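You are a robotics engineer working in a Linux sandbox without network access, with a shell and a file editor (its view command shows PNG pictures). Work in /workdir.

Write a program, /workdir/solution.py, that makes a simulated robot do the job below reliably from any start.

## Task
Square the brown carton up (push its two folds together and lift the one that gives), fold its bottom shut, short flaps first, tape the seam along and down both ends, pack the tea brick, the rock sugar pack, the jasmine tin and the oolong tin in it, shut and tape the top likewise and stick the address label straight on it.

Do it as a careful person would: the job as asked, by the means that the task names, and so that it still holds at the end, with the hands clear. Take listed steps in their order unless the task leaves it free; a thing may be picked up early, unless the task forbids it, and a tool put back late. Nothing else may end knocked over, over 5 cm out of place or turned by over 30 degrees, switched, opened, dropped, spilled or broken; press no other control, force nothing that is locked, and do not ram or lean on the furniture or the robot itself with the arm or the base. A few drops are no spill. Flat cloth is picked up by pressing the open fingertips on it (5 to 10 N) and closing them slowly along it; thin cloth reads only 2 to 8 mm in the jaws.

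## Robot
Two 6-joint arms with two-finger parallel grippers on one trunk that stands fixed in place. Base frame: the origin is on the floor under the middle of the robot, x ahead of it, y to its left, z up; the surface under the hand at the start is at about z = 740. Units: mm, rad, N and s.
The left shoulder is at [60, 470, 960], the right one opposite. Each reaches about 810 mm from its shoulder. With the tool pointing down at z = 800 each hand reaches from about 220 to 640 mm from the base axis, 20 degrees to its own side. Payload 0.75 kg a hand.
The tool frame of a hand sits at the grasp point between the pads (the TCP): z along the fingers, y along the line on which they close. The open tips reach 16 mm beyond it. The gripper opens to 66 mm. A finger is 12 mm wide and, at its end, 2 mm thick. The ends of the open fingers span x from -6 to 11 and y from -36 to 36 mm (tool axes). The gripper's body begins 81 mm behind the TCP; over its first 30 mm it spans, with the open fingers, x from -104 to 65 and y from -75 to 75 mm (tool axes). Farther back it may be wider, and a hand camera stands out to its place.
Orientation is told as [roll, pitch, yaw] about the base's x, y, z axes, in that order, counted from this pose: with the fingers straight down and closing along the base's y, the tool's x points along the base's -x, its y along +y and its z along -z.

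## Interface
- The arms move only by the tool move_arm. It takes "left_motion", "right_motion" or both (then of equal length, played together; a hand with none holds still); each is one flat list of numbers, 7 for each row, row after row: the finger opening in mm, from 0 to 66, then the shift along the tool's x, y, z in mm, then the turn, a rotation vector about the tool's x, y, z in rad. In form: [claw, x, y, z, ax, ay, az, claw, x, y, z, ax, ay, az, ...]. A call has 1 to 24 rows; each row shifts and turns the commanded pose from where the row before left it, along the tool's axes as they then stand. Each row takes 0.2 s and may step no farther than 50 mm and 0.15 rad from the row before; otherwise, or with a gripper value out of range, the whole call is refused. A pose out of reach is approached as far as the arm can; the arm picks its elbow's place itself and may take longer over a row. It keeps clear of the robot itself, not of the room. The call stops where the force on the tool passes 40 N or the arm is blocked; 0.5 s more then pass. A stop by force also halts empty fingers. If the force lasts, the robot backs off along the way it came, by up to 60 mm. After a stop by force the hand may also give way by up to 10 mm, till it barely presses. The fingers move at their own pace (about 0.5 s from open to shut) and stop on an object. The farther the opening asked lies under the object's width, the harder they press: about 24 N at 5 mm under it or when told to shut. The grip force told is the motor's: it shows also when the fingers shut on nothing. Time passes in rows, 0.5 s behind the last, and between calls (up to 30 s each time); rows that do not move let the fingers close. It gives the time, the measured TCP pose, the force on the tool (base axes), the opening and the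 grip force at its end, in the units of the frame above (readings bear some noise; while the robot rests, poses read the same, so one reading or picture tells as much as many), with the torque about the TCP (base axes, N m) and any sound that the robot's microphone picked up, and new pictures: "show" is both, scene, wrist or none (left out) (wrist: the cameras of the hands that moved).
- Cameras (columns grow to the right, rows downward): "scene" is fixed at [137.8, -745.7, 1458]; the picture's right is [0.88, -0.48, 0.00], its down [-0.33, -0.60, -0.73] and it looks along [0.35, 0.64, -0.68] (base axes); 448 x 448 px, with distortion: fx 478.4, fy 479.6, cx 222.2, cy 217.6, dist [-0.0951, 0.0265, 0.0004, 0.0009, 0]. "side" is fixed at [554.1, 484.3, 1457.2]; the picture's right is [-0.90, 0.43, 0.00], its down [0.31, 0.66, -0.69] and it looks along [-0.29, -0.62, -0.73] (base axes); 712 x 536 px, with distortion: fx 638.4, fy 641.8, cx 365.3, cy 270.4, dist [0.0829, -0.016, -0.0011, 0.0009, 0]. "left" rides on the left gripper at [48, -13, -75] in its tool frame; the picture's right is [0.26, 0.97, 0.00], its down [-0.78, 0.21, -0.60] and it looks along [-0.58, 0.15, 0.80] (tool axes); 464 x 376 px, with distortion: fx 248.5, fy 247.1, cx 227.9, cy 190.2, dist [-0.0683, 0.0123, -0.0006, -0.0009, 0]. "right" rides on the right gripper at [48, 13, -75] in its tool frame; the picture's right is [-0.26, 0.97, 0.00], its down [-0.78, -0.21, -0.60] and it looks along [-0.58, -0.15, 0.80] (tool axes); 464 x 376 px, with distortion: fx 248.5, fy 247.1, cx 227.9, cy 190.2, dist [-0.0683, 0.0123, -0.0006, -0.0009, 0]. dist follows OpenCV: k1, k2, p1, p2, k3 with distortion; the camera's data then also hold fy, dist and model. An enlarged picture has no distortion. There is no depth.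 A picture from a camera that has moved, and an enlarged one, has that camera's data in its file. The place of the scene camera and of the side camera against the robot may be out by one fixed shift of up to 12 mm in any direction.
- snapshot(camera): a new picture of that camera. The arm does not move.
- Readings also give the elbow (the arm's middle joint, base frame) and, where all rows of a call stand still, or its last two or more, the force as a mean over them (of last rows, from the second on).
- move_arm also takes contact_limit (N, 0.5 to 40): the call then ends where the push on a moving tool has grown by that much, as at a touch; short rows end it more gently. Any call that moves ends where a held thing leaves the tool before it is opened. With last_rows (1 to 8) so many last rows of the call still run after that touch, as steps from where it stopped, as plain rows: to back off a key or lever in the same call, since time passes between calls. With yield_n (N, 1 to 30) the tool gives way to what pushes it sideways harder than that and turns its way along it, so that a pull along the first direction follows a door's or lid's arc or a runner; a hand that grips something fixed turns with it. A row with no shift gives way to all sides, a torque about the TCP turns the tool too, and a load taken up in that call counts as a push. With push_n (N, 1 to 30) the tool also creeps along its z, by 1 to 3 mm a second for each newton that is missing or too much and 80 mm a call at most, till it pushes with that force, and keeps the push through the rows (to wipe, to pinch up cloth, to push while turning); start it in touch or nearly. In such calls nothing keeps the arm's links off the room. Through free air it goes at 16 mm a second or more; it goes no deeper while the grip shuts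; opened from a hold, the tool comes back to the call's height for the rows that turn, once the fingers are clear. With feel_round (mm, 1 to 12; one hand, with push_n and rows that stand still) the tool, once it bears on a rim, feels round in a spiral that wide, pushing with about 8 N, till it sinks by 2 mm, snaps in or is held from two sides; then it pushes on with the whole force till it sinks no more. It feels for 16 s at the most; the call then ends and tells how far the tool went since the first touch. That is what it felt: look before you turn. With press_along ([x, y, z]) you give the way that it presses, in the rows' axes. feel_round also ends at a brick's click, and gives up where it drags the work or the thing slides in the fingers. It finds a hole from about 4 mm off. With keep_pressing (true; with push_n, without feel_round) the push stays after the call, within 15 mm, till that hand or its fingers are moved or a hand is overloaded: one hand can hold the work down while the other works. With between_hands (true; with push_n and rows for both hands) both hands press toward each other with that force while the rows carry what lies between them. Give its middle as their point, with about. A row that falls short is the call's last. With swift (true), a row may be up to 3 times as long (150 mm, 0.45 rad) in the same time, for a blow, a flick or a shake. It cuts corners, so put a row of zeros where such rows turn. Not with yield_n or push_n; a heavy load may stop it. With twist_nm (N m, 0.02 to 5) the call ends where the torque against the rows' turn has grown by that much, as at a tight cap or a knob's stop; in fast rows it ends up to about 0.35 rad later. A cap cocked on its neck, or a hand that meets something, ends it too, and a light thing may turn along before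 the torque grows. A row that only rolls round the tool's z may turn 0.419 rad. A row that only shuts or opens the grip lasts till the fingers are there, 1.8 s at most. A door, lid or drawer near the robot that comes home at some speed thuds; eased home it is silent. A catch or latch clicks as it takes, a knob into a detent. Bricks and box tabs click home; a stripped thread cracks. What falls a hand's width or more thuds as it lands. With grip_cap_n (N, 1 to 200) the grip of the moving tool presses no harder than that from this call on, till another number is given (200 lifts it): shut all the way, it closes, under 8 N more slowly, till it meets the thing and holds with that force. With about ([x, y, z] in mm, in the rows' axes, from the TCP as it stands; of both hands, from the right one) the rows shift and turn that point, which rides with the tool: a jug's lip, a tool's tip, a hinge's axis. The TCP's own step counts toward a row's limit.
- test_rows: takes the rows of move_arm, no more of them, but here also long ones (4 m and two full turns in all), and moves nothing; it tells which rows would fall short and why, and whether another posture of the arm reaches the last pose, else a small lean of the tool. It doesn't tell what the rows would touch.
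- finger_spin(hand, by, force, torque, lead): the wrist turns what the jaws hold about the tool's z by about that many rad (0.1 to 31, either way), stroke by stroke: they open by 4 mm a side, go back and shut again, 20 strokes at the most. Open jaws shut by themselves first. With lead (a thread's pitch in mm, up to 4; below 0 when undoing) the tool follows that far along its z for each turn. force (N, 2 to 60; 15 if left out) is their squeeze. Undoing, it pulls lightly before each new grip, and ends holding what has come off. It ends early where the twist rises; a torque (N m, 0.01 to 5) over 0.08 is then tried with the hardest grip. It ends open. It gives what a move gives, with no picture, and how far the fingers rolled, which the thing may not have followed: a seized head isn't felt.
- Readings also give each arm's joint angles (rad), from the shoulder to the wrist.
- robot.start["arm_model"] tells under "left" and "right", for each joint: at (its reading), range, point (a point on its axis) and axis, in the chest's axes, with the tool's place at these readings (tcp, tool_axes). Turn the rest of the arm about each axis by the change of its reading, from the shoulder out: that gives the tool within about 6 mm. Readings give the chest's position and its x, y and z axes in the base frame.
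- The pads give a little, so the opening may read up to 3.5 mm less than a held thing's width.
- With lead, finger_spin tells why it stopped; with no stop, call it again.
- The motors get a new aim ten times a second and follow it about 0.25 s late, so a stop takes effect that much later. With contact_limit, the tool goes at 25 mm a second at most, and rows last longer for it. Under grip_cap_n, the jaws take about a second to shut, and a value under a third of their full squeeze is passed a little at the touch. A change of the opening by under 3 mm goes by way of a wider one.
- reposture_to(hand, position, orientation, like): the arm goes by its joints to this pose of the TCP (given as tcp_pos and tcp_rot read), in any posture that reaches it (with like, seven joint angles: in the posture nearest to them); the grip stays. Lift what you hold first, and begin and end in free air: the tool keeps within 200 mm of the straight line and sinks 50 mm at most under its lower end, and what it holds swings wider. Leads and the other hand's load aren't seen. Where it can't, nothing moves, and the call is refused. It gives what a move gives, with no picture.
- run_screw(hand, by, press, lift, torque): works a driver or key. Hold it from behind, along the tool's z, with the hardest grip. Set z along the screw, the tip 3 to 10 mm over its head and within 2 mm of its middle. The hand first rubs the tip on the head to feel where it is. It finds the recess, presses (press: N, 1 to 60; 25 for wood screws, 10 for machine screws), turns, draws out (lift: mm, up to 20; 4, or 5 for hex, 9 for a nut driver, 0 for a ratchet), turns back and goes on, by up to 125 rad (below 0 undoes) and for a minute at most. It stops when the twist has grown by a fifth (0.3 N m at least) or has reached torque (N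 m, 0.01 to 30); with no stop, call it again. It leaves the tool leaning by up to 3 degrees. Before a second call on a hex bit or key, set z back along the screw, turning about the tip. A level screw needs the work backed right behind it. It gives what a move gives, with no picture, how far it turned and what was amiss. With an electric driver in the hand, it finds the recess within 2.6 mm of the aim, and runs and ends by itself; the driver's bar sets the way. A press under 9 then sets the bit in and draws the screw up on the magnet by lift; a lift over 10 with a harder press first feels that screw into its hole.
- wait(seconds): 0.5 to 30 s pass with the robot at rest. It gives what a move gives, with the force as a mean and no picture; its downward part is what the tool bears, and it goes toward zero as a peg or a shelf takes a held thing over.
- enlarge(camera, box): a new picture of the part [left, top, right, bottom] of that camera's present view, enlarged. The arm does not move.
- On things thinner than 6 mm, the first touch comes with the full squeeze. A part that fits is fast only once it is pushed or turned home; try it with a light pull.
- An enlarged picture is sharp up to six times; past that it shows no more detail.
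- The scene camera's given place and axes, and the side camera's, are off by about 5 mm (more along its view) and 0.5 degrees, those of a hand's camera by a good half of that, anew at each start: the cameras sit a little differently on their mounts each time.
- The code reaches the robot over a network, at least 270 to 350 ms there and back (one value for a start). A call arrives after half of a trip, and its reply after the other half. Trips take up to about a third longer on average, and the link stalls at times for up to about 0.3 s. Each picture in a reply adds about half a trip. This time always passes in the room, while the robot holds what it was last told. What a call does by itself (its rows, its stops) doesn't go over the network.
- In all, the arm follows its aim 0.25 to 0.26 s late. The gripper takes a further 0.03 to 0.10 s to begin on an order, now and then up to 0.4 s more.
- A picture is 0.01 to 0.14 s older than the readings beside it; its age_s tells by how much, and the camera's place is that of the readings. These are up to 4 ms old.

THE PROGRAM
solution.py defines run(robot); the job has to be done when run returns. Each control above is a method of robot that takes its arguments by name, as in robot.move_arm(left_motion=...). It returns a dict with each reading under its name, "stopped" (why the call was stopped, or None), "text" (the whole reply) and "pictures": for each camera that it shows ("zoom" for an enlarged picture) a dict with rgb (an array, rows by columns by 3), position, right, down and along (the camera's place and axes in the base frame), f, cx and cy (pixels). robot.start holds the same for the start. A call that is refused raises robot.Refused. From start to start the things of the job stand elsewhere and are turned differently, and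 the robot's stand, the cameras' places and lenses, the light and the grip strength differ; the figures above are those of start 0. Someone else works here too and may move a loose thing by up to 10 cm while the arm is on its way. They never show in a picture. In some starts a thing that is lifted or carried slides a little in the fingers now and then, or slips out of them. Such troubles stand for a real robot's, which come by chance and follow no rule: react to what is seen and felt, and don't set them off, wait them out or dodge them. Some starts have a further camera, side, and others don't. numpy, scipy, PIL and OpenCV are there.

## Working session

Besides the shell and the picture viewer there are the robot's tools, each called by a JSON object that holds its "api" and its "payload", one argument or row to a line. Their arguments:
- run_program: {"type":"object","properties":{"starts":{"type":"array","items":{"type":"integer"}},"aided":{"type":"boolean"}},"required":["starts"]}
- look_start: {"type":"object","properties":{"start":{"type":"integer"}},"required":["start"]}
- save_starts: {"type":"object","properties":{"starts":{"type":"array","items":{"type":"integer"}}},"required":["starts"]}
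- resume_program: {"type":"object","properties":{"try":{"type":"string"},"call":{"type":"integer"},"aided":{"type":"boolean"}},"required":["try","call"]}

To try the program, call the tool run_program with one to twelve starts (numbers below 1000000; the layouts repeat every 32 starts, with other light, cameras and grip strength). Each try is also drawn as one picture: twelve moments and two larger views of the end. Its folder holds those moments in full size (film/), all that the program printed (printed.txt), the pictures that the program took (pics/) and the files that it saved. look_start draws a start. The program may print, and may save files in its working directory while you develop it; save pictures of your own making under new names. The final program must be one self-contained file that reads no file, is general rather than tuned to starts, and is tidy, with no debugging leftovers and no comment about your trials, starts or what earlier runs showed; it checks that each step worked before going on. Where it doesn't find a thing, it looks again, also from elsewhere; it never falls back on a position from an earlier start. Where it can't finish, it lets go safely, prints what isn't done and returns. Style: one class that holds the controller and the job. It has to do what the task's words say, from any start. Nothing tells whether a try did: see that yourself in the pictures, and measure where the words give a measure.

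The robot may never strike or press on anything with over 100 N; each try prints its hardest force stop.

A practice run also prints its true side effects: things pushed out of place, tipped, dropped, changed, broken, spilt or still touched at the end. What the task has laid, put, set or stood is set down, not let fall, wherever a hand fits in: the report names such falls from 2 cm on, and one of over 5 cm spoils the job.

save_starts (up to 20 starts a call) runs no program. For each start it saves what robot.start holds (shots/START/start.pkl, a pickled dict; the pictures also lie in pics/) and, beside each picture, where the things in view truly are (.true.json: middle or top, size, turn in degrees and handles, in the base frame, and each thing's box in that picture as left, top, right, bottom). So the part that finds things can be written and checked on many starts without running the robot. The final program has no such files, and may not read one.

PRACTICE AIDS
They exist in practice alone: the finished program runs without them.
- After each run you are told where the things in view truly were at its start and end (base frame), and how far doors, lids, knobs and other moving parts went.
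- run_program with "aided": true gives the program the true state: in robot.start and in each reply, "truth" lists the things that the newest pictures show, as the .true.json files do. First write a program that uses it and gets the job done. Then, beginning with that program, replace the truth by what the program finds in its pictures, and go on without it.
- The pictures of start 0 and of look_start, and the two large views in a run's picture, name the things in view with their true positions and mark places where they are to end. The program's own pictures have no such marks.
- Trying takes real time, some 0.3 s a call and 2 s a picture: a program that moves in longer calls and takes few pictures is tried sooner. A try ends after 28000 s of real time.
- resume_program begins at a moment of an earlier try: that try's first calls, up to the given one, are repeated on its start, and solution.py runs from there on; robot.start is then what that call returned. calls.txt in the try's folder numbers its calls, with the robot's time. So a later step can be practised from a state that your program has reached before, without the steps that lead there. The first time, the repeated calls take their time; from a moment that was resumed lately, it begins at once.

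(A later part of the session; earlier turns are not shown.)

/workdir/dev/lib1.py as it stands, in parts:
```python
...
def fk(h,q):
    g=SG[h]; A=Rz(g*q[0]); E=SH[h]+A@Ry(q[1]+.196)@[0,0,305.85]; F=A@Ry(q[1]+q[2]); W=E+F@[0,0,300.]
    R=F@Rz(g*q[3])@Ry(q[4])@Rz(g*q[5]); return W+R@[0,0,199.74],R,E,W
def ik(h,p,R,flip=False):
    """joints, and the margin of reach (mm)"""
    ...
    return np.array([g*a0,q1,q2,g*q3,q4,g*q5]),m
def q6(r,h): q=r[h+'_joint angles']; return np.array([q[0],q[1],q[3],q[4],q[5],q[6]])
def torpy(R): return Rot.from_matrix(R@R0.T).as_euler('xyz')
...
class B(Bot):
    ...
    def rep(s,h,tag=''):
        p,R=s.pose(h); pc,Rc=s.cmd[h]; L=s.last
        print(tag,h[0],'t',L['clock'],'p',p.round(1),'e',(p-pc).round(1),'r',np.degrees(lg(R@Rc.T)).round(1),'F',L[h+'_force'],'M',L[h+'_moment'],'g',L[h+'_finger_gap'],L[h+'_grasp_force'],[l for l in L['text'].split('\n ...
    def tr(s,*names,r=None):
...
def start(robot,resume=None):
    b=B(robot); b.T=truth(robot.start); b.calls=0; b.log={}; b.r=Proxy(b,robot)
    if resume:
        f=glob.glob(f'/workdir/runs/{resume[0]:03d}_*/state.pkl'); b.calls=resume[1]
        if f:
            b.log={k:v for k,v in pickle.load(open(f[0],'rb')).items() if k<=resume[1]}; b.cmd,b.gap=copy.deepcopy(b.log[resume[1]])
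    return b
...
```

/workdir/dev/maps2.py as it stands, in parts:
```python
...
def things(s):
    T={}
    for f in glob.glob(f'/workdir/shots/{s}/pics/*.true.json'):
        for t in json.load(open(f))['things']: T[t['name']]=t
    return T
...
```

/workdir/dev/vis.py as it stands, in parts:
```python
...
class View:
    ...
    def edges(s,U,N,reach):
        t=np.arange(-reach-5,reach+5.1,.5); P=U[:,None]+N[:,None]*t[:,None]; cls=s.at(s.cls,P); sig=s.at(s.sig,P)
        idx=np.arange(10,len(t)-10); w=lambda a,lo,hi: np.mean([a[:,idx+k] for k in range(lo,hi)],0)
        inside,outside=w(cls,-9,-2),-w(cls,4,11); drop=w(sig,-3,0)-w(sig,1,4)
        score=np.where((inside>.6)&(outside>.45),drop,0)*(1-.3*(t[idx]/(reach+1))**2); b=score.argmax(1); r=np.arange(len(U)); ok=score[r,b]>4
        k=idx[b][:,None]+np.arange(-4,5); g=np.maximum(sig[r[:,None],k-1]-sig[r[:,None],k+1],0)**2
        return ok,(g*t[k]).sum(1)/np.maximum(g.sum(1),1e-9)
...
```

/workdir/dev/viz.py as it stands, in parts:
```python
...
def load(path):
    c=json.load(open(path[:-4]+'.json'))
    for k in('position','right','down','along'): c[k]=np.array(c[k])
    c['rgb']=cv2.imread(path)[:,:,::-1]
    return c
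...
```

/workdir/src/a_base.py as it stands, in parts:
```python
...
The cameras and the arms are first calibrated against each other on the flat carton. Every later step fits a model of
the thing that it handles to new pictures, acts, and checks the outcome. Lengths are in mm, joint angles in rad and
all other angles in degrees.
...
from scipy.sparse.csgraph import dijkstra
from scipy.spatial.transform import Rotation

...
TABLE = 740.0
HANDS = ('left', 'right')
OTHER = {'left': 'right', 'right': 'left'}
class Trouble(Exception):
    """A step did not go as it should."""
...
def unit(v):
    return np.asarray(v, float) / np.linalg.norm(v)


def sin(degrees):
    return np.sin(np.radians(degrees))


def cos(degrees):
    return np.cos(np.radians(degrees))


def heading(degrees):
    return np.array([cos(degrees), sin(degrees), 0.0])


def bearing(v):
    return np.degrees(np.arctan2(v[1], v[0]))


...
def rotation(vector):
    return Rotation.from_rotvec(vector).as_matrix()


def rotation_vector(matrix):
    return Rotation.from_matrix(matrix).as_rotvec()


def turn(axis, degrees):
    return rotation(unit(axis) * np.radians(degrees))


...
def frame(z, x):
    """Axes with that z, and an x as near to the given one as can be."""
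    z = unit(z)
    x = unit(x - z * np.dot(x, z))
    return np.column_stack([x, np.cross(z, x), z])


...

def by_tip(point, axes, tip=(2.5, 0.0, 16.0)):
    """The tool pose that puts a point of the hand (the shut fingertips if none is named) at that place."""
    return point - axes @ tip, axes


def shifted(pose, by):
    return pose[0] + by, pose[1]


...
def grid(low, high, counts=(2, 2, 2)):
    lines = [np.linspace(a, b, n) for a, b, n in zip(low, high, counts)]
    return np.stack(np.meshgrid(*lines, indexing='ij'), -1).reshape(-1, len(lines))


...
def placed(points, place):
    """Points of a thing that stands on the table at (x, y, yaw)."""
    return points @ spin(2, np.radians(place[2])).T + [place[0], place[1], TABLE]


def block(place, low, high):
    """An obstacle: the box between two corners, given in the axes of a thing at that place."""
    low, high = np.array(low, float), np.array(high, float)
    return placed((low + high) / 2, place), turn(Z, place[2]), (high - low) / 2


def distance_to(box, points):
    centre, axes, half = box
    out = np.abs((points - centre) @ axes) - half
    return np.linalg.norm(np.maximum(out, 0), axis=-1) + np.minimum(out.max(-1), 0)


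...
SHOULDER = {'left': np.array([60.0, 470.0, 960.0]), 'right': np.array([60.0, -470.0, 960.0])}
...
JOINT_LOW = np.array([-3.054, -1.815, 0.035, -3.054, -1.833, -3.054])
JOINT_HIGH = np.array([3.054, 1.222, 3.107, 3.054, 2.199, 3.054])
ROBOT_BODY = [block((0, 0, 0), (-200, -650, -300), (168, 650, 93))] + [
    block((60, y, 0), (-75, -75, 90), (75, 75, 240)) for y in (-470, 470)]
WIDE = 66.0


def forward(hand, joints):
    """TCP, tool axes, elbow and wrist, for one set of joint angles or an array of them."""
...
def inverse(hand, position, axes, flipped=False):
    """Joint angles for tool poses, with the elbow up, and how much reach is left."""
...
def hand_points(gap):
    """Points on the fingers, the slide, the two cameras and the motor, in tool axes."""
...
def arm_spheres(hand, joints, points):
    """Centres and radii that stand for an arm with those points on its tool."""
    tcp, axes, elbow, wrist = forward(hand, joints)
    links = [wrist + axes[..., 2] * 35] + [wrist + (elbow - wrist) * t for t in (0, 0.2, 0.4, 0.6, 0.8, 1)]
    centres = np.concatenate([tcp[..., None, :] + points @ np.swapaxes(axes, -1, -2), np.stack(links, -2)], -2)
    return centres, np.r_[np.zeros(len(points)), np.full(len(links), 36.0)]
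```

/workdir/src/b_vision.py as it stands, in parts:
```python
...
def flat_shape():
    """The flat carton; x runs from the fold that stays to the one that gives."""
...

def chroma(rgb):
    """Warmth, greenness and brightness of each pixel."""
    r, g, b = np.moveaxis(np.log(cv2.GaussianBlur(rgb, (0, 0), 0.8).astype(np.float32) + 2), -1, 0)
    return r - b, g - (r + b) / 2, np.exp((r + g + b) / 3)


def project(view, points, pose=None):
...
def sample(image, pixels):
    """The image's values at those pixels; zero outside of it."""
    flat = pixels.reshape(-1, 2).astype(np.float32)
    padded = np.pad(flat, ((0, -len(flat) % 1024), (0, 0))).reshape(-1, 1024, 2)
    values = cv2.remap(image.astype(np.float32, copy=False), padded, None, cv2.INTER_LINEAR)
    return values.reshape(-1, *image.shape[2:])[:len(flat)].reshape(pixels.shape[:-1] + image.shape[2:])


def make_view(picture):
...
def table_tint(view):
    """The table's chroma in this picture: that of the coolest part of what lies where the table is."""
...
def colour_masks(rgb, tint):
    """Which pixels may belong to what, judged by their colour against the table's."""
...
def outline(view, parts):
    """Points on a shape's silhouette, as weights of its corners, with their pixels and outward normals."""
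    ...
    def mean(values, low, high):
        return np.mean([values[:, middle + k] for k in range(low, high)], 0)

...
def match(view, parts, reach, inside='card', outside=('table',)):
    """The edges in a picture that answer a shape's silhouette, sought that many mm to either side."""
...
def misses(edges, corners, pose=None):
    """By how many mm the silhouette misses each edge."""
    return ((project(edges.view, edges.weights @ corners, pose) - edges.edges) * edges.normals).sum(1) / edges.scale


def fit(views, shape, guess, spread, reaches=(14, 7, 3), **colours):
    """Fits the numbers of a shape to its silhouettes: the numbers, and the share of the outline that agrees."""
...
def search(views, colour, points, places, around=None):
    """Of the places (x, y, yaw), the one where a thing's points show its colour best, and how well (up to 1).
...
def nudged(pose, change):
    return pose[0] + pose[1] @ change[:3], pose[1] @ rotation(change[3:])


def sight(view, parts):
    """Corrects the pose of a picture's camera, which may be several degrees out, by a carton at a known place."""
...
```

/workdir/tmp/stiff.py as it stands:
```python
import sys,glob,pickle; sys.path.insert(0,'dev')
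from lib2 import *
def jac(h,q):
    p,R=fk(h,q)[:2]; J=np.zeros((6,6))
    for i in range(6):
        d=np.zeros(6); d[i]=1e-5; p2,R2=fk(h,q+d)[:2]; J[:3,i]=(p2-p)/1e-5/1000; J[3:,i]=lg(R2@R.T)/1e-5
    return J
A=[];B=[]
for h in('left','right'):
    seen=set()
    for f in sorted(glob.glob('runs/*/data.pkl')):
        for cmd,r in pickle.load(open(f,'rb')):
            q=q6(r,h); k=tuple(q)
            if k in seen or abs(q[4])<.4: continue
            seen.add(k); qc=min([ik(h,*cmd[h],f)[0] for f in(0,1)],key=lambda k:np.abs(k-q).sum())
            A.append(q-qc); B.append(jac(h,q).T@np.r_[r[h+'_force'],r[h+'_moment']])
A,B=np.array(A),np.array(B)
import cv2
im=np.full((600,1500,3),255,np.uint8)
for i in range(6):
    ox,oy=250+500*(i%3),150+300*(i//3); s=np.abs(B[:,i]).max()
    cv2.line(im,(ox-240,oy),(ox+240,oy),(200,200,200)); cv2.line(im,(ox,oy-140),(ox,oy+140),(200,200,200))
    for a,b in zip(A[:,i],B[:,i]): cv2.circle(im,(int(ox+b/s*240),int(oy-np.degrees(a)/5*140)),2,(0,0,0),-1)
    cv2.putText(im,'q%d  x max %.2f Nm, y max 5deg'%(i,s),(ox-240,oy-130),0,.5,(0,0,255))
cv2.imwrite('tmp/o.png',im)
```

View /workdir/tmp/o.png

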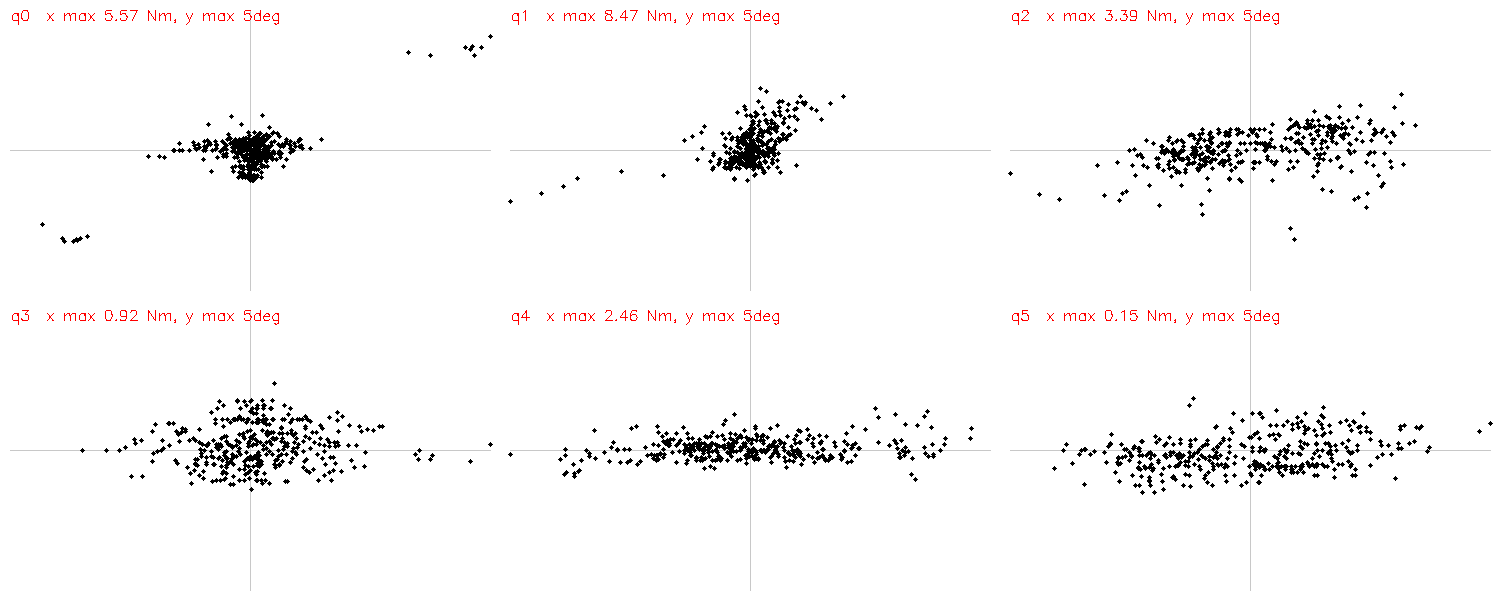

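```bash
cd /workdir; cat > tmp/stiff2.py <<'E'
import sys,glob,pickle; sys.path.insert(0,'dev')
from lib2 import *
exec(open('tmp/stiff.py').read().split('A=[];B=[]')[0].split('from lib2 import *')[1])
for d in('057_start6','058_start14','058_start16'):
  for h in('left','right'):
    O=[];seen=set()
    for cmd,r in pickle.load(open(f'runs/{d}/data.pkl','rb')):
        q=q6(r,h); k=tuple(q)
        if k in seen or abs(q[4])<.4: continue
        seen.add(k); O.append((cmd[h],q,jac(h,q).T@np.r_[r[h+'_force'],r[h+'_moment']]))
    st=pickle.load(open('shots/%s/start.pkl'%d.split('start')[1],'rb')); p0=np.array(st[h+'_tcp_pos'])
    def res(x):
        Q=rv(x[3:6]/100); out=[]
        for (p,R),q,t in O:
            qc=min([ik(h,p0+Q@(p-p0)+x[:3],Q@R,f)[0] for f in(0,1)],key=lambda k:np.abs(k-q).sum())
            out.append(np.degrees(q-qc)-t*x[6:12])
        return np.concatenate(out)
    s=least_squares(res,np.zeros(12),loss='soft_l1',f_scale=.1)
    print(d,h,len(O),'T',s.x[:6],'start rot',np.array(st[h+'_tcp_rot'])*100,'K',57.3/s.x[6:],'res',np.abs(s.fun.reshape(-1,6)).mean(0),'raw',np.abs(res(np.zeros(12)).reshape(-1,6)).mean(0))
E
OMP_NUM_THREADS=1 python3 tmp/stiff2.py
```

```text
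057_start6 left 52 T [ 1.04 -0.35  7.12 -1.38 -1.1   0.2 ] start rot [ 1.7  1.4 -0.4] K [-1742.71    58.13   182.32    78.6   -987.08    20.62] res [0.23 0.69 0.38 0.33 0.28 0.22] raw [0.46 0.63 0.44 0.78 0.24 0.46]
057_start6 right 46 T [-0.55  0.13  3.71  1.25 -0.34  0.14] start rot [-1.6  1.3  0.3] K [1638.47  692.7   119.82 -413.19 -411.34   11.01] res [0.2  0.29 0.33 0.19 0.31 0.22] raw [0.33 0.23 0.52 0.56 0.31 0.57]
058_start14 left 48 T [ 1.34 -1.2   8.13 -1.69 -1.12  0.04] start rot [ 1.7  1.4 -0.3] K [-3184.92    77.02   470.76    32.84 -1802.24    23.66] res [0.16 0.59 0.5  0.37 0.27 0.23] raw [0.38 0.52 0.56 0.81 0.29 0.5 ]
058_start14 right 52 T [ 0.54  0.97  4.22  0.63 -1.13  0.23] start rot [-1.1  2.3  0.4] K [ 2604.43  1007.66   120.57   110.01 13849.74    13.02] res [0.17 0.34 0.22 0.18 0.25 0.2 ] raw [0.2  0.47 0.49 0.56 0.25 0.36]
058_start16 left 50 T [ 0.47 -0.62  5.01 -1.09 -0.8   0.17] start rot [ 1.6  1.5 -0.2] K [ 1694.57    93.41   152.99   -63.31 -1160.62    48.82] res [0.11 0.5  0.42 0.37 0.18 0.28] raw [0.25 0.45 0.53 0.64 0.29 0.46]
058_start16 right 50 T [-0.53  1.14  5.8   1.36 -0.64  0.19] start rot [-1.8  1.4  0.5] K [2048.83  135.17  314.38  379.05 4295.96    8.63] res [0.16 0.33 0.33 0.21 0.2  0.21] raw [0.31 0.36 0.35 0.72 0.21 0.61]
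```

```bash
cd /workdir; cat > tmp/stiff3.py <<'E'
import sys,glob,pickle; sys.path.insert(0,'dev')
from lib2 import *
exec(open('tmp/stiff.py').read().split('A=[];B=[]')[0].split('from lib2 import *')[1])
def grav(h,q):
    def U(q):
        p,R,E,W=fk(h,q); return 9.81e-3*(1.0*(E[2]+960)/2+.9*(E[2]+W[2])/2+.9*(W[2]+R[2,2]*80)+.1*(p+R@[-85,0,-110])[2])
    return -np.array([(U(q+np.eye(6)[i]*1e-4)-U(q))/1e-4 for i in range(6)])
ALL=[]
for d in('057_start6','058_start14','058_start16'):
  for h in('left','right'):
    O=[];seen=set(); prev=None
    st=pickle.load(open('shots/%s/start.pkl'%d.split('start')[1],'rb')); p0=np.array(st[h+'_tcp_pos']); Q=R0@rpy(st[h+'_tcp_rot']).T
    for cmd,r in pickle.load(open(f'runs/{d}/data.pkl','rb')):
        q=q6(r,h); k=tuple(q)
        if k in seen or abs(q[4])<.4: continue
        seen.add(k); O.append((cmd[h],q,jac(h,q).T@np.r_[r[h+'_force'],r[h+'_moment']],grav(h,q),np.sign(q-prev)*(abs(q-prev)>.01) if prev is not None else q*0)); prev=q
    def lag(x):
        Q2=rv(x[3:6]/100)@Q
        return np.array([np.degrees(q-min([ik(h,p0+Q2@(p-p0)+x[:3],Q2@R,f)[0] for f in(0,1)],key=lambda k:np.abs(k-q).sum())) for (p,R),q,*_ in O])
    T,G,S=(np.array([o[i] for o in O]) for i in(2,3,4))
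    s=least_squares(lambda x:np.r_[(lag(x)-T*x[6:12]-G*x[12:18]).ravel(),x[3:6]*3,x[12:18]*.01],np.zeros(18),loss='soft_l1',f_scale=.1)
    print(d,h,'T',s.x[:6],'K',(57.3/s.x[6:12]).round(),'G',s.x[12:],'res',np.abs(s.fun[:-9].reshape(-1,6)).mean(0))
    ALL.append((lag(s.x),T,G,S))
A,T,G,S=(np.vstack(x) for x in zip(*ALL))
import cv2
im=np.full((900,1500,3),255,np.uint8)
for r,B in enumerate((T,G,S+np.random.randn(*S.shape)*.1)):
  for i in range(6):
    ox,oy=125+250*i,150+300*r; s=np.abs(B[:,i]).max()+1e-6
    cv2.line(im,(ox-120,oy),(ox+120,oy),(200,200,200)); cv2.line(im,(ox,oy-140),(ox,oy+140),(200,200,200))
    for a,b in zip(A[:,i],B[:,i]): cv2.circle(im,(int(ox+b/s*120),int(oy-a/2*140)),1,(0,0,0),-1)
    cv2.putText(im,'q%d  x %.2f, y 2deg'%(i,s),(ox-120,oy-130),0,.5,(0,0,255))
cv2.imwrite('tmp/o.png',im)
E
OMP_NUM_THREADS=1 python3 tmp/stiff3.py
```

```text
057_start6 left T [ 0.78 -0.38  9.11  0.12 -0.02 -0.32] K [-878.  114.  198.  100. -415.   16.] G [ 0.    0.12  0.05 -0.06  0.63  1.63] res [0.22 0.5  0.32 0.28 0.18 0.23]
057_start6 right T [-0.58 -0.11  5.87 -0.26  0.27  0.39] K [1564.  339.  119. -252. -416.   12.] G [ 0.    0.07  0.06  0.27  0.52 -1.64] res [0.21 0.26 0.33 0.19 0.23 0.2 ]
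058_start14 left T [ 1.71 -1.49 10.17 -0.21 -0.14 -0.32] K [-1522.   117.   211.    60. -1160.    16.] G [ 0.    0.08  0.14  0.43  0.6  -0.24] res [0.14 0.42 0.27 0.29 0.2  0.2 ]
058_start14 right T [ 1.98  0.8   7.36 -0.34  0.43  0.55] K [-3845. 36922.   121.   165.  -585.    12.] G [-0.    0.03  0.1   0.56  0.46  1.04] res [0.17 0.33 0.16 0.19 0.2  0.19]
058_start16 left T [ 0.98 -1.32  7.49  0.11 -0.   -0.22] K [1065.  151.  167.  -94. -576.   80.] G [-0.    0.07  0.14  0.3   0.5   0.83] res [0.12 0.4  0.26 0.23 0.12 0.24]
058_start16 right T [ 0.31  1.02  7.65 -0.33  0.19  0.67] K [ 1590.   153.   222.   544. -9527.     8.] G [-0.    0.04  0.06  0.43  0.43 -0.86] res [0.15 0.31 0.34 0.24 0.16 0.19]
```

View /workdir/tmp/o.png

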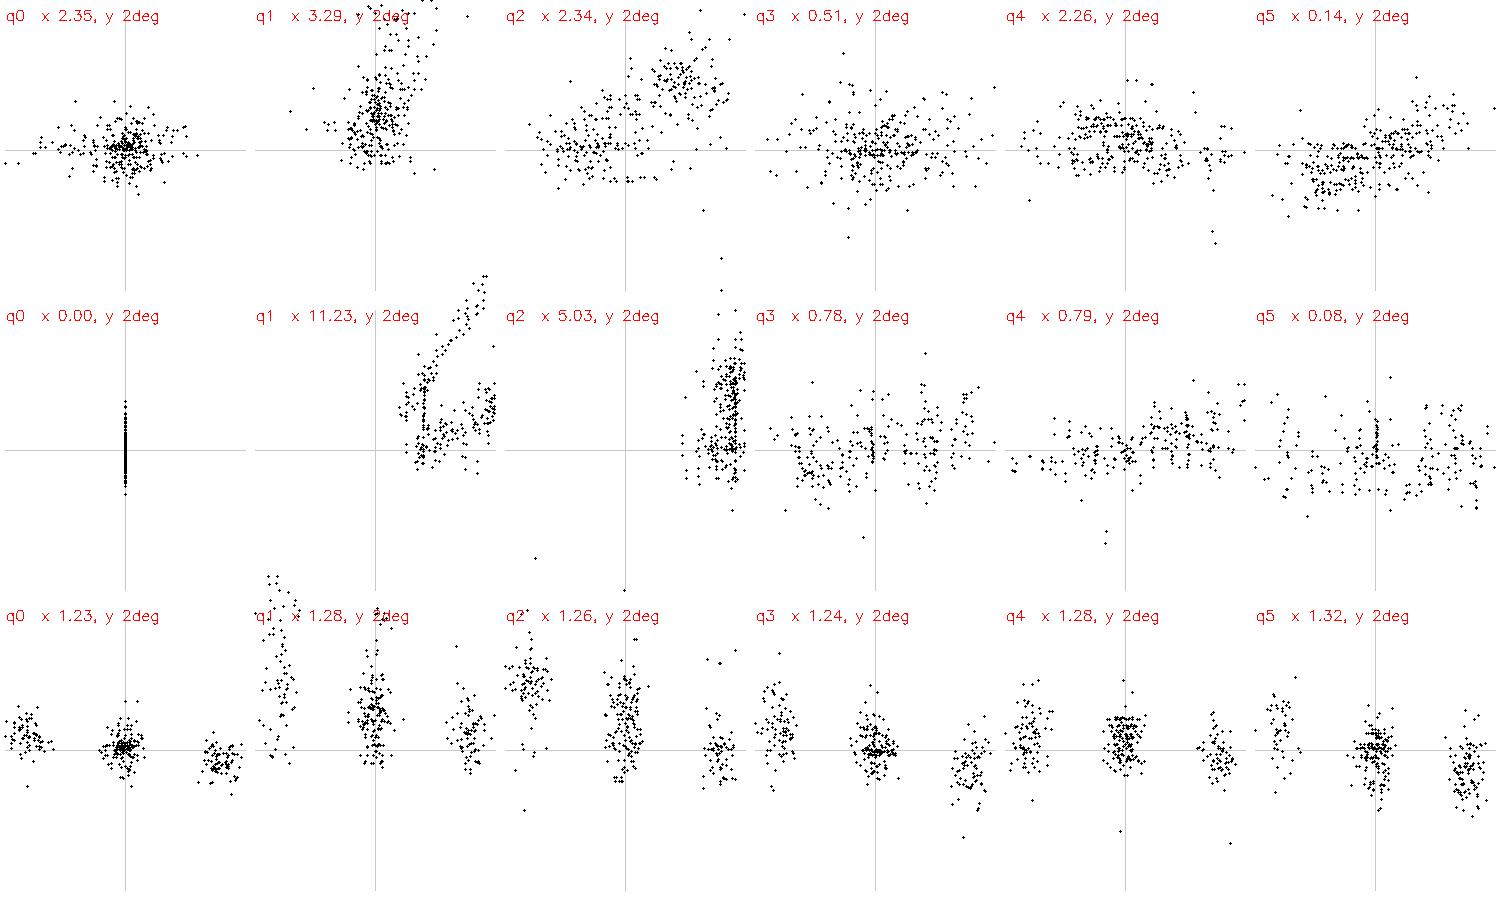

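```bash
cd /workdir; python3 - <<'E'
import pickle,numpy as np
np.set_printoptions(precision=3,suppress=True)
A=np.array([np.r_[s['left_tcp_rot'],s['right_tcp_rot'],s['left_tcp_pos'],s['right_tcp_pos']] for s in (pickle.load(open(f'shots/{i}/start.pkl','rb')) for i in range(32))])
print(A.min(0),A.max(0))
s=pickle.load(open('shots/3/start.pkl','rb')); print({k:(v if k!='rgb' else v.shape) for k,v in s['pictures']['left'].items()})
E
cat > src/c_control.py <<'E'


# ------------------------------------------------------------------------------------------- the controller and the job

class Packer:
    """Drives both arms through the job. All poses are in the frame that the calibration sets up."""

    def __init__(self, robot):
        self.robot, self.reading = robot, robot.start
        self.arms = {hand: SimpleNamespace(offset=np.zeros(6), shift=np.zeros(3), gap=WIDE, tip=TIP, load=NO_LOAD)
                     for hand in HANDS}
        for hand, arm in self.arms.items():
            self.take_over(hand)
            arm.command = inverse(hand, self.told_pose(hand)[0] + Z * START_SAG, DOWN)[0]
        self.cameras = {name: SimpleNamespace(mount=np.zeros(6), tints=[], first=make_view(picture))
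                        for name, picture in robot.start['pictures'].items()}
        self.fixed = [name for name in self.cameras if name not in HANDS]
        self.places, self.obstacles, self.sounds = {}, {}, []
        self.random = np.random.default_rng(0)

    # ---------------------------------------------------------------------------------------------------- readings

    def told_joints(self, hand):
        return np.delete(self.reading[hand + '_joint angles'], 2)

    def told_pose(self, hand):
        axes = Rotation.from_euler('xyz', self.reading[hand + '_tcp_rot']).as_matrix() @ DOWN
        return np.array(self.reading[hand + '_tcp_pos'], float), axes

    def joints(self, hand):
        return self.told_joints(hand) + self.arms[hand].offset

    def pose_at(self, hand, joints):
        position, axes = forward(hand, joints)[:2]
        return position + self.arms[hand].shift, axes

    def pose(self, hand):
        """Where the tool is."""
        return self.pose_at(hand, self.joints(hand))

    def aim(self, hand):
        """Where the tool is meant to be."""
        return self.pose_at(hand, self.arms[hand].goal)

    def tip(self, hand):
        position, axes = self.pose(hand)
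        return position + axes @ self.arms[hand].tip

    def opening(self, hand):
        return self.reading[hand + '_finger_gap']

    def solve(self, hand, position, axes, flipped=None):
        flipped = self.arms[hand].goal[4] < 0 if flipped is None else flipped
        return inverse(hand, position - self.arms[hand].shift, axes, flipped)

    # ------------------------------------------------------------------------------------------------------ moving

    def take_over(self, hand):
        """Goes on from where the arm stands."""
        arm = self.arms[hand]
        arm.command, arm.goal, arm.trim, arm.force = self.told_joints(hand), self.joints(hand), np.zeros(6), np.zeros(3)

    def order(self, hand, joints, force):
        """The joint command under which the soft arm stands at those joints while its tip exerts that force."""
        arm = self.arms[hand]
        position, axes = forward(hand, joints + np.vstack([np.zeros(6), np.eye(6) * 1e-4]))[:2]
        tips = position + axes @ arm.tip
        return joints - arm.offset + arm.trim + (tips[1:] - tips[0]) @ force * 10 / STIFFNESS

    def play(self, tracks, **options):
        """Sends lists of joint commands, one for each hand, split into rows that the robot takes."""
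        rows = {hand: [] for hand in tracks}
        for commands in zip(*tracks.values()):
            lines = {hand: (self.arms[hand].command, command) for hand, command in zip(tracks, commands)}
            count = max(rows_needed(hand, *line) for hand, line in lines.items())
            for hand, line in lines.items():
                positions, axes = forward(hand, np.linspace(*line, count + 1))[:2]
                rows[hand] += [[self.arms[hand].gap, *((positions[k + 1] - positions[k]) @ axes[k]),
                                *rotation_vector(axes[k].T @ axes[k + 1])] for k in range(count)]
                self.arms[hand].command = line[1]
        total, show = max(map(len, rows.values())), options.pop('show', 'none')
        for first in range(0, total, 24):
            motions = {hand + '_motion': np.ravel(own[first:first + 24]).tolist() for hand, own in rows.items()}
            self.reading = self.robot.move_arm(**motions, **options, show=show if first + 24 >= total else 'none')
            lines = self.reading['text'].split('\n')
            self.sounds += [line for line in lines if 'heard' in line]
            stop = self.reading['stopped'] or next((line for line in lines if 'short' in line), None)
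            if stop:
                for hand in tracks:
                    self.take_over(hand)
                raise Trouble(f'the arm stopped: {stop}')

    def move(self, ways, step=40, **options):
        """Takes each hand on straight lines through its poses, with rows of that many mm.

        A pose may carry a third item, the force to exert there; without it the force stays as it is.
        """
        state = {hand: (self.arms[hand].goal, self.arms[hand].force) for hand in ways}
        tracks = {hand: [] for hand in ways}
        for targets in zip(*ways.values()):
            legs, count = {}, 1
            for hand, (position, axes, *force) in zip(ways, targets):
                here = self.pose_at(hand, state[hand][0])
                push = force[0] - state[hand][1] if force else np.zeros(3)
                legs[hand] = here, position - here[0], rotation_vector(here[1].T @ axes), push
                length = max(np.linalg.norm(v) * scale for v, scale in zip(legs[hand][1:], (1, 150, 2.5)))
                count = max(count, int(np.ceil(length / step)))
            t = np.arange(1, count + 1)[:, None] / count
            for hand, (here, shift, twist, push) in legs.items():
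                joints, slack = self.solve(hand, here[0] + t * shift, here[1] @ rotation(t * twist))
                if slack.min() < 0 or (joints < JOINT_LOW).any() or (joints > JOINT_HIGH).any():
                    raise Trouble(f'a pose is out of the {hand} arm\'s reach')
                forces = state[hand][1] + t * push
                tracks[hand] += [self.order(hand, q, force) for q, force in zip(joints, forces)]
                state[hand] = joints[-1], forces[-1]
        for hand in ways:
            self.arms[hand].goal, self.arms[hand].force = state[hand]
        self.play(tracks, **options)

    def go(self, hand, *poses, **options):
        self.move({hand: poses}, **options)

    def shift(self, hand, by, **options):
        self.go(hand, shifted(self.aim(hand), by), **options)

    def grip(self, hand, gap, **options):
        self.arms[hand].gap = gap
        self.play({hand: [self.arms[hand].command]}, **options)
        return self.opening(hand)

    def settle(self, *hands, within=1.5):
        """Trims the commands of hands in free air until the joints' friction and sag no longer show."""
        for _ in range(4):
            tracks = {}
            for hand in hands:
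                arm, (position, axes), aim = self.arms[hand], self.pose(hand), self.aim(hand)
                if np.linalg.norm(position - aim[0] + (axes - aim[1]) @ arm.tip) > within:
                    arm.trim = np.clip(arm.trim + arm.goal - self.joints(hand), -0.06, 0.06)
                    tracks[hand] = [self.order(hand, arm.goal, arm.force)]
            if not tracks:
                return
            self.play(tracks)

    # ---------------------------------------------------------------------------------------------------- planning

    def spheres(self, hand, joints, gap=None):
        arm = self.arms[hand]
        centres, radii = arm_spheres(hand, joints, np.vstack([hand_points(arm.gap if gap is None else gap), arm.load]))
        return centres + arm.shift, radii

    def clearance(self, hand, joints, gap=None, ignore=()):
        """For each set of joint angles, the arm's least distance from the room, the robot and the things."""
        centres, radii = self.spheres(hand, joints, gap)
        boxes = ROBOT_BODY + [box for name, own in self.obstacles.items() if name not in ignore for box in own]
        distances = [distance_to(box, centres) for box in boxes]
        if 'table' not in ignore:
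            distances.append(centres[..., 2] - TABLE)
        if OTHER[hand] not in ignore:
            others, sizes = self.spheres(OTHER[hand], self.arms[OTHER[hand]].goal)
            distances.append((cdist(centres.reshape(-1, 3), others) - sizes - 15).min(1).reshape(centres.shape[:-1]))
        return (np.min(distances, 0) - radii).min(-1)

    def room(self, hand, poses, flipped=None, **options):
        """For each pose, the least of its clearance and of what is left of the arm's reach and joint travel."""
        joints, slack = self.solve(hand, *(np.array([pose[k] for pose in poses]) for k in (0, 1)), flipped)
        return np.min([self.clearance(hand, joints, **options), slack * 2 - 10, joint_room(joints) * 200], 0)

    def route(self, hand, goal, margin):
        """Joint waypoints from the arm's goal to a new one that keep the margin, as far as the two ends allow."""
        ends = np.array([self.arms[hand].goal, goal])
        at_ends = self.clearance(hand, ends)

        def clear(joints):
            away = np.linalg.norm((joints[:, None] - ends) * JOINT_LEVER, axis=2)
            return self.clearance(hand, joints) >= np.minimum((at_ends - 3 + away * 0.12).min(1), margin)

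        def passable(a, b):
            return clear(np.linspace(a, b, int(np.linalg.norm((b - a) * JOINT_LEVER) / 18) + 3)).all()

        if passable(*ends):
            return [goal]
        nodes = list(ends)
        for position, axes in (self.pose_at(hand, q) for q in ends):
            home = unit((SHOULDER[hand] - position) * [1, 1, 0])
            steps = grid((0, 0, 0), (180, 140, 200), (4, 3, 3))[1:] @ [Z, -axes[:, 2], home]
            nodes += list(self.solve(hand, position + steps, axes)[0])
        mixed = ends[0] + self.random.random((400, 6)) * (ends[1] - ends[0])
        nodes = np.vstack([nodes, mixed + self.random.normal((0, -0.3, 0, 0, 0, 0), 0.35, (400, 6))])
        usable = (joint_room(nodes) > 0) & (nodes[:, 4] * goal[4] > 0) & clear(nodes)
        nodes = np.vstack([ends, nodes[2:][usable[2:]]])
        costs, checked = cdist(nodes * JOINT_LEVER, nodes * JOINT_LEVER) + 60, set()
        for _ in range(600):
            before = dijkstra(costs ** 1.3, indices=1, return_predecessors=True)[1]
            if before[0] < 0:
                break
            path = [0]
            while path[-1] != 1:
                path.append(before[path[-1]])
            for edge in zip(path, path[1:]):
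                if edge not in checked and not passable(*nodes[list(edge)]):
                    costs[edge] = costs[edge[::-1]] = np.inf
                    break
                checked.add(edge)
            else:
                return list(nodes[path[1:]])
        raise Trouble(f'there is no free way for the {hand} arm')

    def travel(self, hand, goal, gap=None, margin=40, **options):
        """Takes a hand through free air to a pose, or to a set of joint angles."""
        arm = self.arms[hand]
        if isinstance(goal, tuple):
            goal, slack = self.solve(hand, *goal)
            if slack < 0 or joint_room(goal) < -0.04:
                raise Trouble(f'a pose is out of the {hand} arm\'s reach')
        arm.gap = arm.gap if gap is None else gap
        way = self.route(hand, goal, margin)
        arm.goal, arm.trim, arm.force = goal, np.zeros(6), np.zeros(3)
        self.play({hand: [q - arm.offset for q in way + [goal]]}, **options)

    # ----------------------------------------------------------------------------------------------------- looking

    def camera_pose(self, view, offset, shift, mount):
        """Where a picture was taken from, given the errors of the arm's readings and of the camera's mount."""
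        told = true = self.cameras[view.camera].first.told
        if view.camera in HANDS:
            position, axes = forward(view.camera, view.joints + offset)[:2]
            told, true = ((p + a @ HAND_CAMERA[view.camera][0], a) for p, a in (view.tool, (position + shift, axes)))
        position, axes = nudged(true, mount)
        change = axes @ told[1].T
        return position + change @ (view.told[0] - told[0]), change @ view.told[1]

    def locate(self, view):
        arm = self.arms.get(view.camera, SimpleNamespace(offset=0, shift=0))
        view.pose = self.camera_pose(view, arm.offset, arm.shift, self.cameras[view.camera].mount)

    def view(self, name, picture):
        view, camera = make_view(picture), self.cameras[name]
        view.camera = name
        if name in HANDS:
            view.joints, view.tool = self.told_joints(name), self.told_pose(name)
        self.locate(view)
        tint = table_tint(view) if len(camera.tints) < 9 else None
        camera.tints += [] if tint is None else [tint]
        view.masks = colour_masks(view.rgb, np.median(camera.tints or [PLAIN_TINT], 0))
        return view

    def snap(self, *names):
        return [self.view(name, self.robot.snapshot(camera=name)['pictures'][name]) for name in names]

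    def viewpoints(self, hand, target, distances, tilts, margin=50):
        """Joint angles at which a hand's camera has the target in view ahead of the fingers."""
        ray = frame(HAND_CAMERA[hand][1], X)
        poses = []
        for tilt in tilts:
            for azimuth in range(0, 360, 30):
                along = heading(azimuth) * sin(tilt) - Z * cos(tilt)
                for roll in range(0, 360, 30):
                    axes = frame(along, heading(azimuth + 180)) @ turn(Z, roll) @ ray.T
                    poses += [(target - along * d - axes @ HAND_CAMERA[hand][0], axes) for d in distances]
        joints, slack = self.solve(hand, *map(np.array, zip(*poses)))
        joints = joints[(slack > 35) & (joint_room(joints) > 0.2)]
        return joints[self.clearance(hand, joints) > margin] if len(joints) else joints

    def look_from(self, hand, goal):
        self.travel(hand, goal, WIDE, show='wrist')
        return self.view(hand, self.reading['pictures'][hand])

    def look_at(self, hand, target, distances=(260, 340, 420), tilts=(15, 30, 45)):
        """A picture of the target from the nearest good viewpoint."""
        joints = self.viewpoints(hand, target, distances, tilts)
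        if not len(joints):
            raise Trouble(f'the {hand} camera cannot be brought to bear')
        return self.look_from(hand, joints[np.linalg.norm((joints - self.arms[hand].goal) * JOINT_LEVER, axis=1).argmin()])

    def park(self, *hands):
        for hand in hands or HANDS:
            self.travel(hand, PARKED[hand], WIDE)

    # ------------------------------------------------------------------------------------------------- calibration

    def adjust(self, views, place, reaches):
        """Fits the errors of both arms and of all cameras, and the flat carton's place, to the carton's outline."""
        names = list(self.cameras)
        spread = np.concatenate([(50, 50, 10)] + [ARM_SPREAD if name in HANDS else FIXED_SPREAD for name in names])
        values = np.zeros(len(spread))

        def errors_of(name, scaled):
            first = 3 + 15 * names.index(name)
            return np.split((scaled * spread)[first:first + 15], [6, 9])

        def carton(scaled):
            return [placed(part, place + (scaled * spread)[:3]) for part in flat_shape()]

        def errors(scaled):
            corners = np.vstack(carton(scaled))
            return np.concatenate([misses(edges, corners, self.camera_pose(edges.view, *errors_of(edges.view.camera,
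                                   scaled))) * edges.scale * 0.5 for edges in matches] + [scaled])

        for reach in reaches:
            matches = [match(view, carton(values), reach) for view in views]
            result = least_squares(errors, values, loss='soft_l1', max_nfev=12)
            values = result.x
            for name in names:
                offset, shift, self.cameras[name].mount = errors_of(name, values)
                if name in HANDS:
                    self.arms[name].goal = self.arms[name].goal + offset - self.arms[name].offset
                    self.arms[name].offset, self.arms[name].shift = offset, shift
            for view in views:
                self.locate(view)
        corners = np.vstack(carton(values))
        agreeing = [(np.abs(misses(edges, corners)) < 2.5).sum() / max(1, len(edges.edges)) for edges in matches]
        return place + (values * spread)[:3], np.array(agreeing)

    def calibrate(self):
        """Looks at the flat carton from many postures to learn how far the arms and cameras are from their readings."""
        self.obstacles = {'unseen': [block((0, 0, 0), (150, -900, 0), (900, 900, 110)),
                                     block((0, 0, 0), (540, -900, 0), (900, 900, 450))]}
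        self.park()
        views = self.snap(*self.cameras)
        place = find_flat([view for view in views if view.camera in self.fixed])
        for hand in HANDS:
            candidates = self.viewpoints(hand, placed(np.zeros(3), place), (300, 380, 460), (10, 25, 40, 52), 40)
            for joints in spread_out(candidates, 9):
                views.append(self.look_from(hand, joints))
            self.park(hand)
        for view in views:
            if view.camera in HANDS:
                sight(view, [placed(part, place) for part in flat_shape()])
        self.places['flat'], agreeing = self.adjust(views, place, (8, 4, 2.5))
        self.survey_views = views
        if np.sort(agreeing)[2] < 0.7:
            raise Trouble('the pictures of the carton do not agree')
E
python3 - <<'E'
import re
s=open('/workdir/src/a_base.py').read()
s=s.replace("from scipy.spatial.transform","from scipy.spatial.distance import cdist\nfrom scipy.spatial.transform")
s=s.replace("WIDE = 66.0\n",'''JOINT_LEVER = np.array([480.0, 450, 380, 170, 220, 110])        # about how far a joint swings the hand, in mm per rad
STIFFNESS = np.array([78.0, 240, 170, 80, 150, 14])             # of the joints, in N m per rad
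WIDE, START_SAG = 66.0, 7.0
DOWN, TIP, NO_LOAD = np.diag([-1.0, 1, -1]), np.array([2.5, 0, 16]), np.zeros((0, 3))
PARKED = {'left': np.array([0.9, -0.1, 1.55, 0.0, 1.2, 0.0]), 'right': np.array([0.45, -0.45, 1.9, 0.45, 1.4, 0.0])}
HAND_CAMERA = {hand: (np.array([48.0, 13 * side, -75]), np.array([-0.29, -0.08 * side, 0.95]))
               for hand, side in (('left', -1), ('right', 1))}  # its place, and a ray that passes ahead of the fingers
ARM_SPREAD = np.r_[np.radians([1, 0.6, 0.5, 3, 3, 3]), [10] * 3, [3] * 3, np.radians([0.4] * 3)]
FIXED_SPREAD = np.r_[np.zeros(9), [9] * 3, np.radians([0.6] * 3)]
''')
s=s.replace("def by_tip(point, axes, tip=(2.5, 0.0, 16.0)):","def by_tip(point, axes, tip=None):").replace("return point - axes @ tip, axes","return point - axes @ (TIP if tip is None else tip), axes")
s+='''

def joint_room(joints):
    """How far the joints are from their limits and the wrist from standing straight."""
    return np.minimum(np.minimum(joints - JOINT_LOW, JOINT_HIGH - joints).min(-1) - 0.1, np.abs(joints[..., 4]) - 0.25)


def rows_needed(hand, begin, end):
    positions, axes = forward(hand, np.linspace(begin, end, 13))[:2]
    shifts = np.linalg.norm(np.diff(positions, axis=0), axis=1)
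    turns = np.linalg.norm(rotation_vector(np.swapaxes(axes[:-1], 1, 2) @ axes[1:]), axis=1)
    return int(12 * max(shifts.max() / 46, turns.max() / 0.14)) + 1


def spread_out(candidates, count):
    """That many postures that differ as much as can be, in an order with short ways between them."""
    chosen = [np.median(candidates, 0)]
    for _ in range(count):
        chosen.append(candidates[cdist(candidates * JOINT_LEVER, chosen * JOINT_LEVER).min(1).argmax()])
    return sorted(chosen[1:], key=lambda joints: joints[5])
'''
open('/workdir/src/a_base.py','w').write(s)
s=open('/workdir/src/b_vision.py').read()
s=s.replace("def chroma(rgb):","PLAIN_TINT = (-0.2, 0.0, 90.0)\n\n\ndef chroma(rgb):")
s+='''

def find_flat(views, near=None):
    """The flat carton's place. Its two ends are told apart by the slots between the flaps of its upper layer."""
    points = grid((-175, -115, 8), (175, 115, 8), (9, 7, 1))
    around = np.array([p for p in grid((-212, -152, 0), (212, 152, 0), (11, 9, 1)) if max(abs(p[:2]) - (200, 140)) > 0])
    place, score = search(views, 'card', points, grid((280, -480, -180), (560, -40, -6), (15, 23, 30)), around)
    place, agreeing = fit(views, lambda v: [placed(part, v) for part in flat_shape()], place, (20, 20, 6), (20, 9, 4))
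    if score < 0.15 or agreeing < 0.1:
        raise Trouble('the flat carton is not in view')
    return place
'''
open('/workdir/src/b_vision.py','w').write(s)
E
cat > src/z_dev.py <<'E'


# DEV -------------------------------------------------------------------------------------------------------------
import pickle, glob, time, traceback
np.set_printoptions(precision=1, suppress=True, linewidth=200)


class Proxy:
    def __init__(s, robot):
        s.robot, s.start, s.Refused, s.calls, s.T = robot, robot.start, robot.Refused, 0, {}
        s.note(robot.start)

    def note(s, r):
        s.new = {t['name']: t for t in r.get('truth', [])} or getattr(s, 'new', {})
        s.T.update(s.new)

    def __getattr__(s, k):
        def f(**a):
            s.calls += 1
            r = getattr(s.robot, k)(**a)
            s.note(r)
            return r
        return f


class Dev(Packer):
    def save(s, tag):
        d = {k: v for k, v in s.__dict__.items() if k not in ('robot', 'reading')}
        pickle.dump((s.robot.calls, d, {k: v for k, v in s.reading.items() if k != 'pictures'}, s.robot.T), open(f'st_{tag}.pkl', 'wb'))
        print(f'[{tag} call {s.robot.calls} t {s.reading["clock"]:.0f} cpu {time.process_time():.0f}]')

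    def load(s, path):
        s.robot.calls, d, s.reading, T = pickle.load(open(path, 'rb'))
        s.__dict__.update(d); s.robot.T = {**T, **s.robot.T}

    def tr(s, tag=''):
        T = s.robot.T; c = T.get('brown carton'); R = s.reading
        print(s.robot.calls, tag, c and (np.array(c['centre']), c['yaw'], c['tilt']), ' '.join(''.join(w[0] for w in k.split()[2:4]).upper() + '=%.0f' % t['now'] for k, t in sorted(T.items()) if 'now' in t and abs(t['now']) > .5))

    def rep(s, tag='', *hands):
        print(s.robot.calls, tag, *[f"{h[0]} F{np.round(s.reading[h + '_force'])} lag{(s.pose(h)[0] - s.aim(h)[0]).round()} g{s.opening(h):.0f}" for h in hands or HANDS], [l[-12:] for l in s.reading['text'].split('\n') if 'heard' in l] or '')


def begin(robot, resume=None):
    if resume is None:
        return Dev(Proxy(robot))
    job = Dev.__new__(Dev); job.robot = Proxy(robot)
    job.load(glob.glob(f'/workdir/runs/{resume[0]:03d}_start{resume[1]}/st_{resume[2]}.pkl')[0])
    return job


def guarded(f):
    def run(robot):
        try:
            f(robot)
        except Exception:
            print(traceback.format_exc()[-700:])
    return run

E
cat > build.sh <<'E'
#!/bin/bash
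# build.sh [tail.py] : with a tail builds the dev version
cd /workdir
if [ -n "$1" ]; then cat src/[a-x]_*.py src/z_dev.py "$1" > solution.py; else cat src/[a-y]_*.py > solution.py; fi
python3 -c "import ast;ast.parse(open('solution.py').read())"
E
chmod +x build.sh; cat src/[a-x]_*.py > tmp/core.py
cat > tmp/t1.py <<'E'
import sys,time,pickle,json; sys.path.insert(0,'tmp')
from core import *
np.set_printoptions(precision=2,suppress=True,linewidth=200)
L=pickle.load(open('tmp/lay.pkl','rb'))
for h in HANDS:
    p,R,E,W=forward(h,PARKED[h]); c=p+R@HAND_CAMERA[h][0]; d=R@HAND_CAMERA[h][1]; print(h,p,W,c+d*(800-c[2])/d[2])
for s in range(32):
    class Rb: start=pickle.load(open(f'shots/{s}/start.pkl','rb'))
    j=Packer(Rb); t=time.time()
    V=[j.view(n,Rb.start['pictures'][n]) for n in ['scene']]
    c=L[s]['brown carton']; tr=np.array(c['centre'])+heading(c['yaw'])*80
    try: p=find_flat(V); print(s,p-[tr[0],tr[1],c['yaw']],round(time.time()-t,1))
    except Trouble as e: print(s,e)
E
OMP_NUM_THREADS=1 python3 tmp/t1.py
```

```text
[   0.009    0.01    -0.007   -0.019    0.01    -0.005  266.8     48.5
  968.1    264.    -287.8    972.2  ] [   0.021    0.017    0.      -0.011    0.023    0.007  410.9    333.2
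 1074.     447.6    -59.1   1076.6  ]
{'position': array([ 272.2,  138.1, 1137.3]), 'right': array([-0.252,  0.968,  0.021]), 'down': array([0.786, 0.192, 0.588]), 'along': array([ 0.565,  0.164, -0.808]), 'f': 248.5, 'cx': 227.9, 'cy': 190.2, 'fy': 247.1, 'dist': array([-0.068,  0.012, -0.001, -0.001,  0.   ]), 'model': 'radial', 'age_s': 0.067, 'rgb': (376, 464, 3)}
left [ 321.96  139.9  1124.51] [ 263.35  213.75 1300.59] [526.24 -70.86 800.  ]
right [ 271.3  -272.85 1120.33] [ 258.96 -373.89 1292.19] [390.59 -63.94 800.  ]
0 [ 1.11  2.33 -0.02] 0.4
1 [-12.2    7.73  -0.27] 0.3
2 [ 8.55 -1.75  0.08] 0.3
3 [5.52 6.13 0.  ] 0.2Traceback (most recent call last):
  File "/workdir/tmp/t1.py", line 11, in <module>
    c=L[s]['brown carton']; tr=np.array(c['centre'])+heading(c['yaw'])*80
      ~~~~^^^^^^^^^^^^^^^^
KeyError: 'brown carton'
```

```bash
cd /workdir; python3 - <<'E'
s=open('/workdir/src/b_vision.py').read()
s=s.replace("""        raise Trouble('the flat carton is not in view')
    return place
""","""        raise Trouble('the flat carton is not in view')
    darkness = []
    for turned in (0, 180):
        lines = grid((-48, -1, 11), (-12, 1, 11), (25, 2, 1))[:, None] * (1, 0, 1)
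        lines = lines.reshape(25, 2, 1, 3) + np.array([-1, 1])[:, None, None] * np.linspace(60, 120, 12)[:, None] * Y
        light = [sample(view.rgb[..., 0], project(view, placed(lines, place + (0, 0, turned)))) for view in views]
        light = np.median(light, -1) + 5
        darkness.append((1 - light.min(1) / np.median(light, 1)).sum())
    return place + (0, 0, 180 * np.argmax(darkness))
""").replace("def find_flat(views, near=None):","def find_flat(views):")
s=s.replace("""        lines = grid((-48, -1, 11), (-12, 1, 11), (25, 2, 1))[:, None] * (1, 0, 1)
        lines = lines.reshape(25, 2, 1, 3) + np.array([-1, 1])[:, None, None] * np.linspace(60, 120, 12)[:, None] * Y
""","").replace("    darkness = []\n","""    half = grid((-42, 60, 11), (-18, 120, 11), (17, 12, 1)).reshape(17, 12, 3)
    lines, darkness = np.stack([half, half * (1, -1, 1)], 1), []
""")
open('/workdir/src/b_vision.py','w').write(s)
s=open('tmp/t1.py').read()
s=s.replace("c=L[s]['brown carton']; tr=np.array(c['centre'])+heading(c['yaw'])*80","w=[v for k,v in L[s].items() if k.endswith('left wall')][0]; c={'yaw':bearing(np.array(w['pivot'])-w['centre'])}; tr=np.array(w['centre'])+heading(c['yaw'])*110")
open('tmp/t1.py','w').write(s)
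E
cat src/[a-x]_*.py > tmp/core.py; OMP_NUM_THREADS=1 python3 tmp/t1.py | tr '\n' ';'
```

```text
left [ 321.96  139.9  1124.51] [ 263.35  213.75 1300.59] [526.24 -70.86 800.  ];right [ 271.3  -272.85 1120.33] [ 258.96 -373.89 1292.19] [390.59 -63.94 800.  ];0 [ 1.09  2.34 -0.31] 0.3;1 [-12.99   7.95  -0.56] 0.2;2 [ 8.29 -1.52  0.07] 0.2;3 [5.52 6.13 0.  ] 0.2;4 [-8.82 -8.45 -0.87] 0.2;5 [ 6.16 -7.71 -0.53] 0.2;6 [ 3.95 -3.63 -0.51] 0.2;7 [ 0.55 -0.91 -0.03] 0.2;8 [-5.27 -2.77  0.19] 0.2;9 [-5.4  -0.07  0.92] 0.2;10 [-1.22 -2.13  0.81] 0.2;11 [ 5.72 -7.64 -0.67] 0.2;12 [-8.76 -5.13 -0.34] 0.2;13 [-17.95   3.5    0.82] 0.2;14 [-3.36 -9.91 -0.14] 0.2;15 [-6.47 22.57 -0.12] 0.2;16 [-5.23  8.7  -0.29] 0.2;17 [6.85 1.88 0.14] 0.2;18 [ 2.26 -9.47  0.14] 0.2;19 [1.21 2.65 0.55] 0.2;20 [-2.5   6.5   0.18] 0.2;21 [ 0.61 -0.3  -0.37] 0.2;22 [ 16.89 -22.66   0.3 ] 0.2;23 [-0.47  2.51 -0.24] 0.2;24 [-5.79 -8.52  0.22] 0.2;25 [-0.12 10.14 -0.4 ] 0.2;26 [-1.82 -2.56  0.61] 0.2;27 [ 4.32 -3.68 -0.14] 0.2;28 [-1.3   8.33 -0.22] 0.2;29 [ 6.53 -3.94  0.1 ] 0.2;30 [-3.6   3.87 -0.43] 0.2;31 [ -0.31 -18.46   0.66] 0.2;
```

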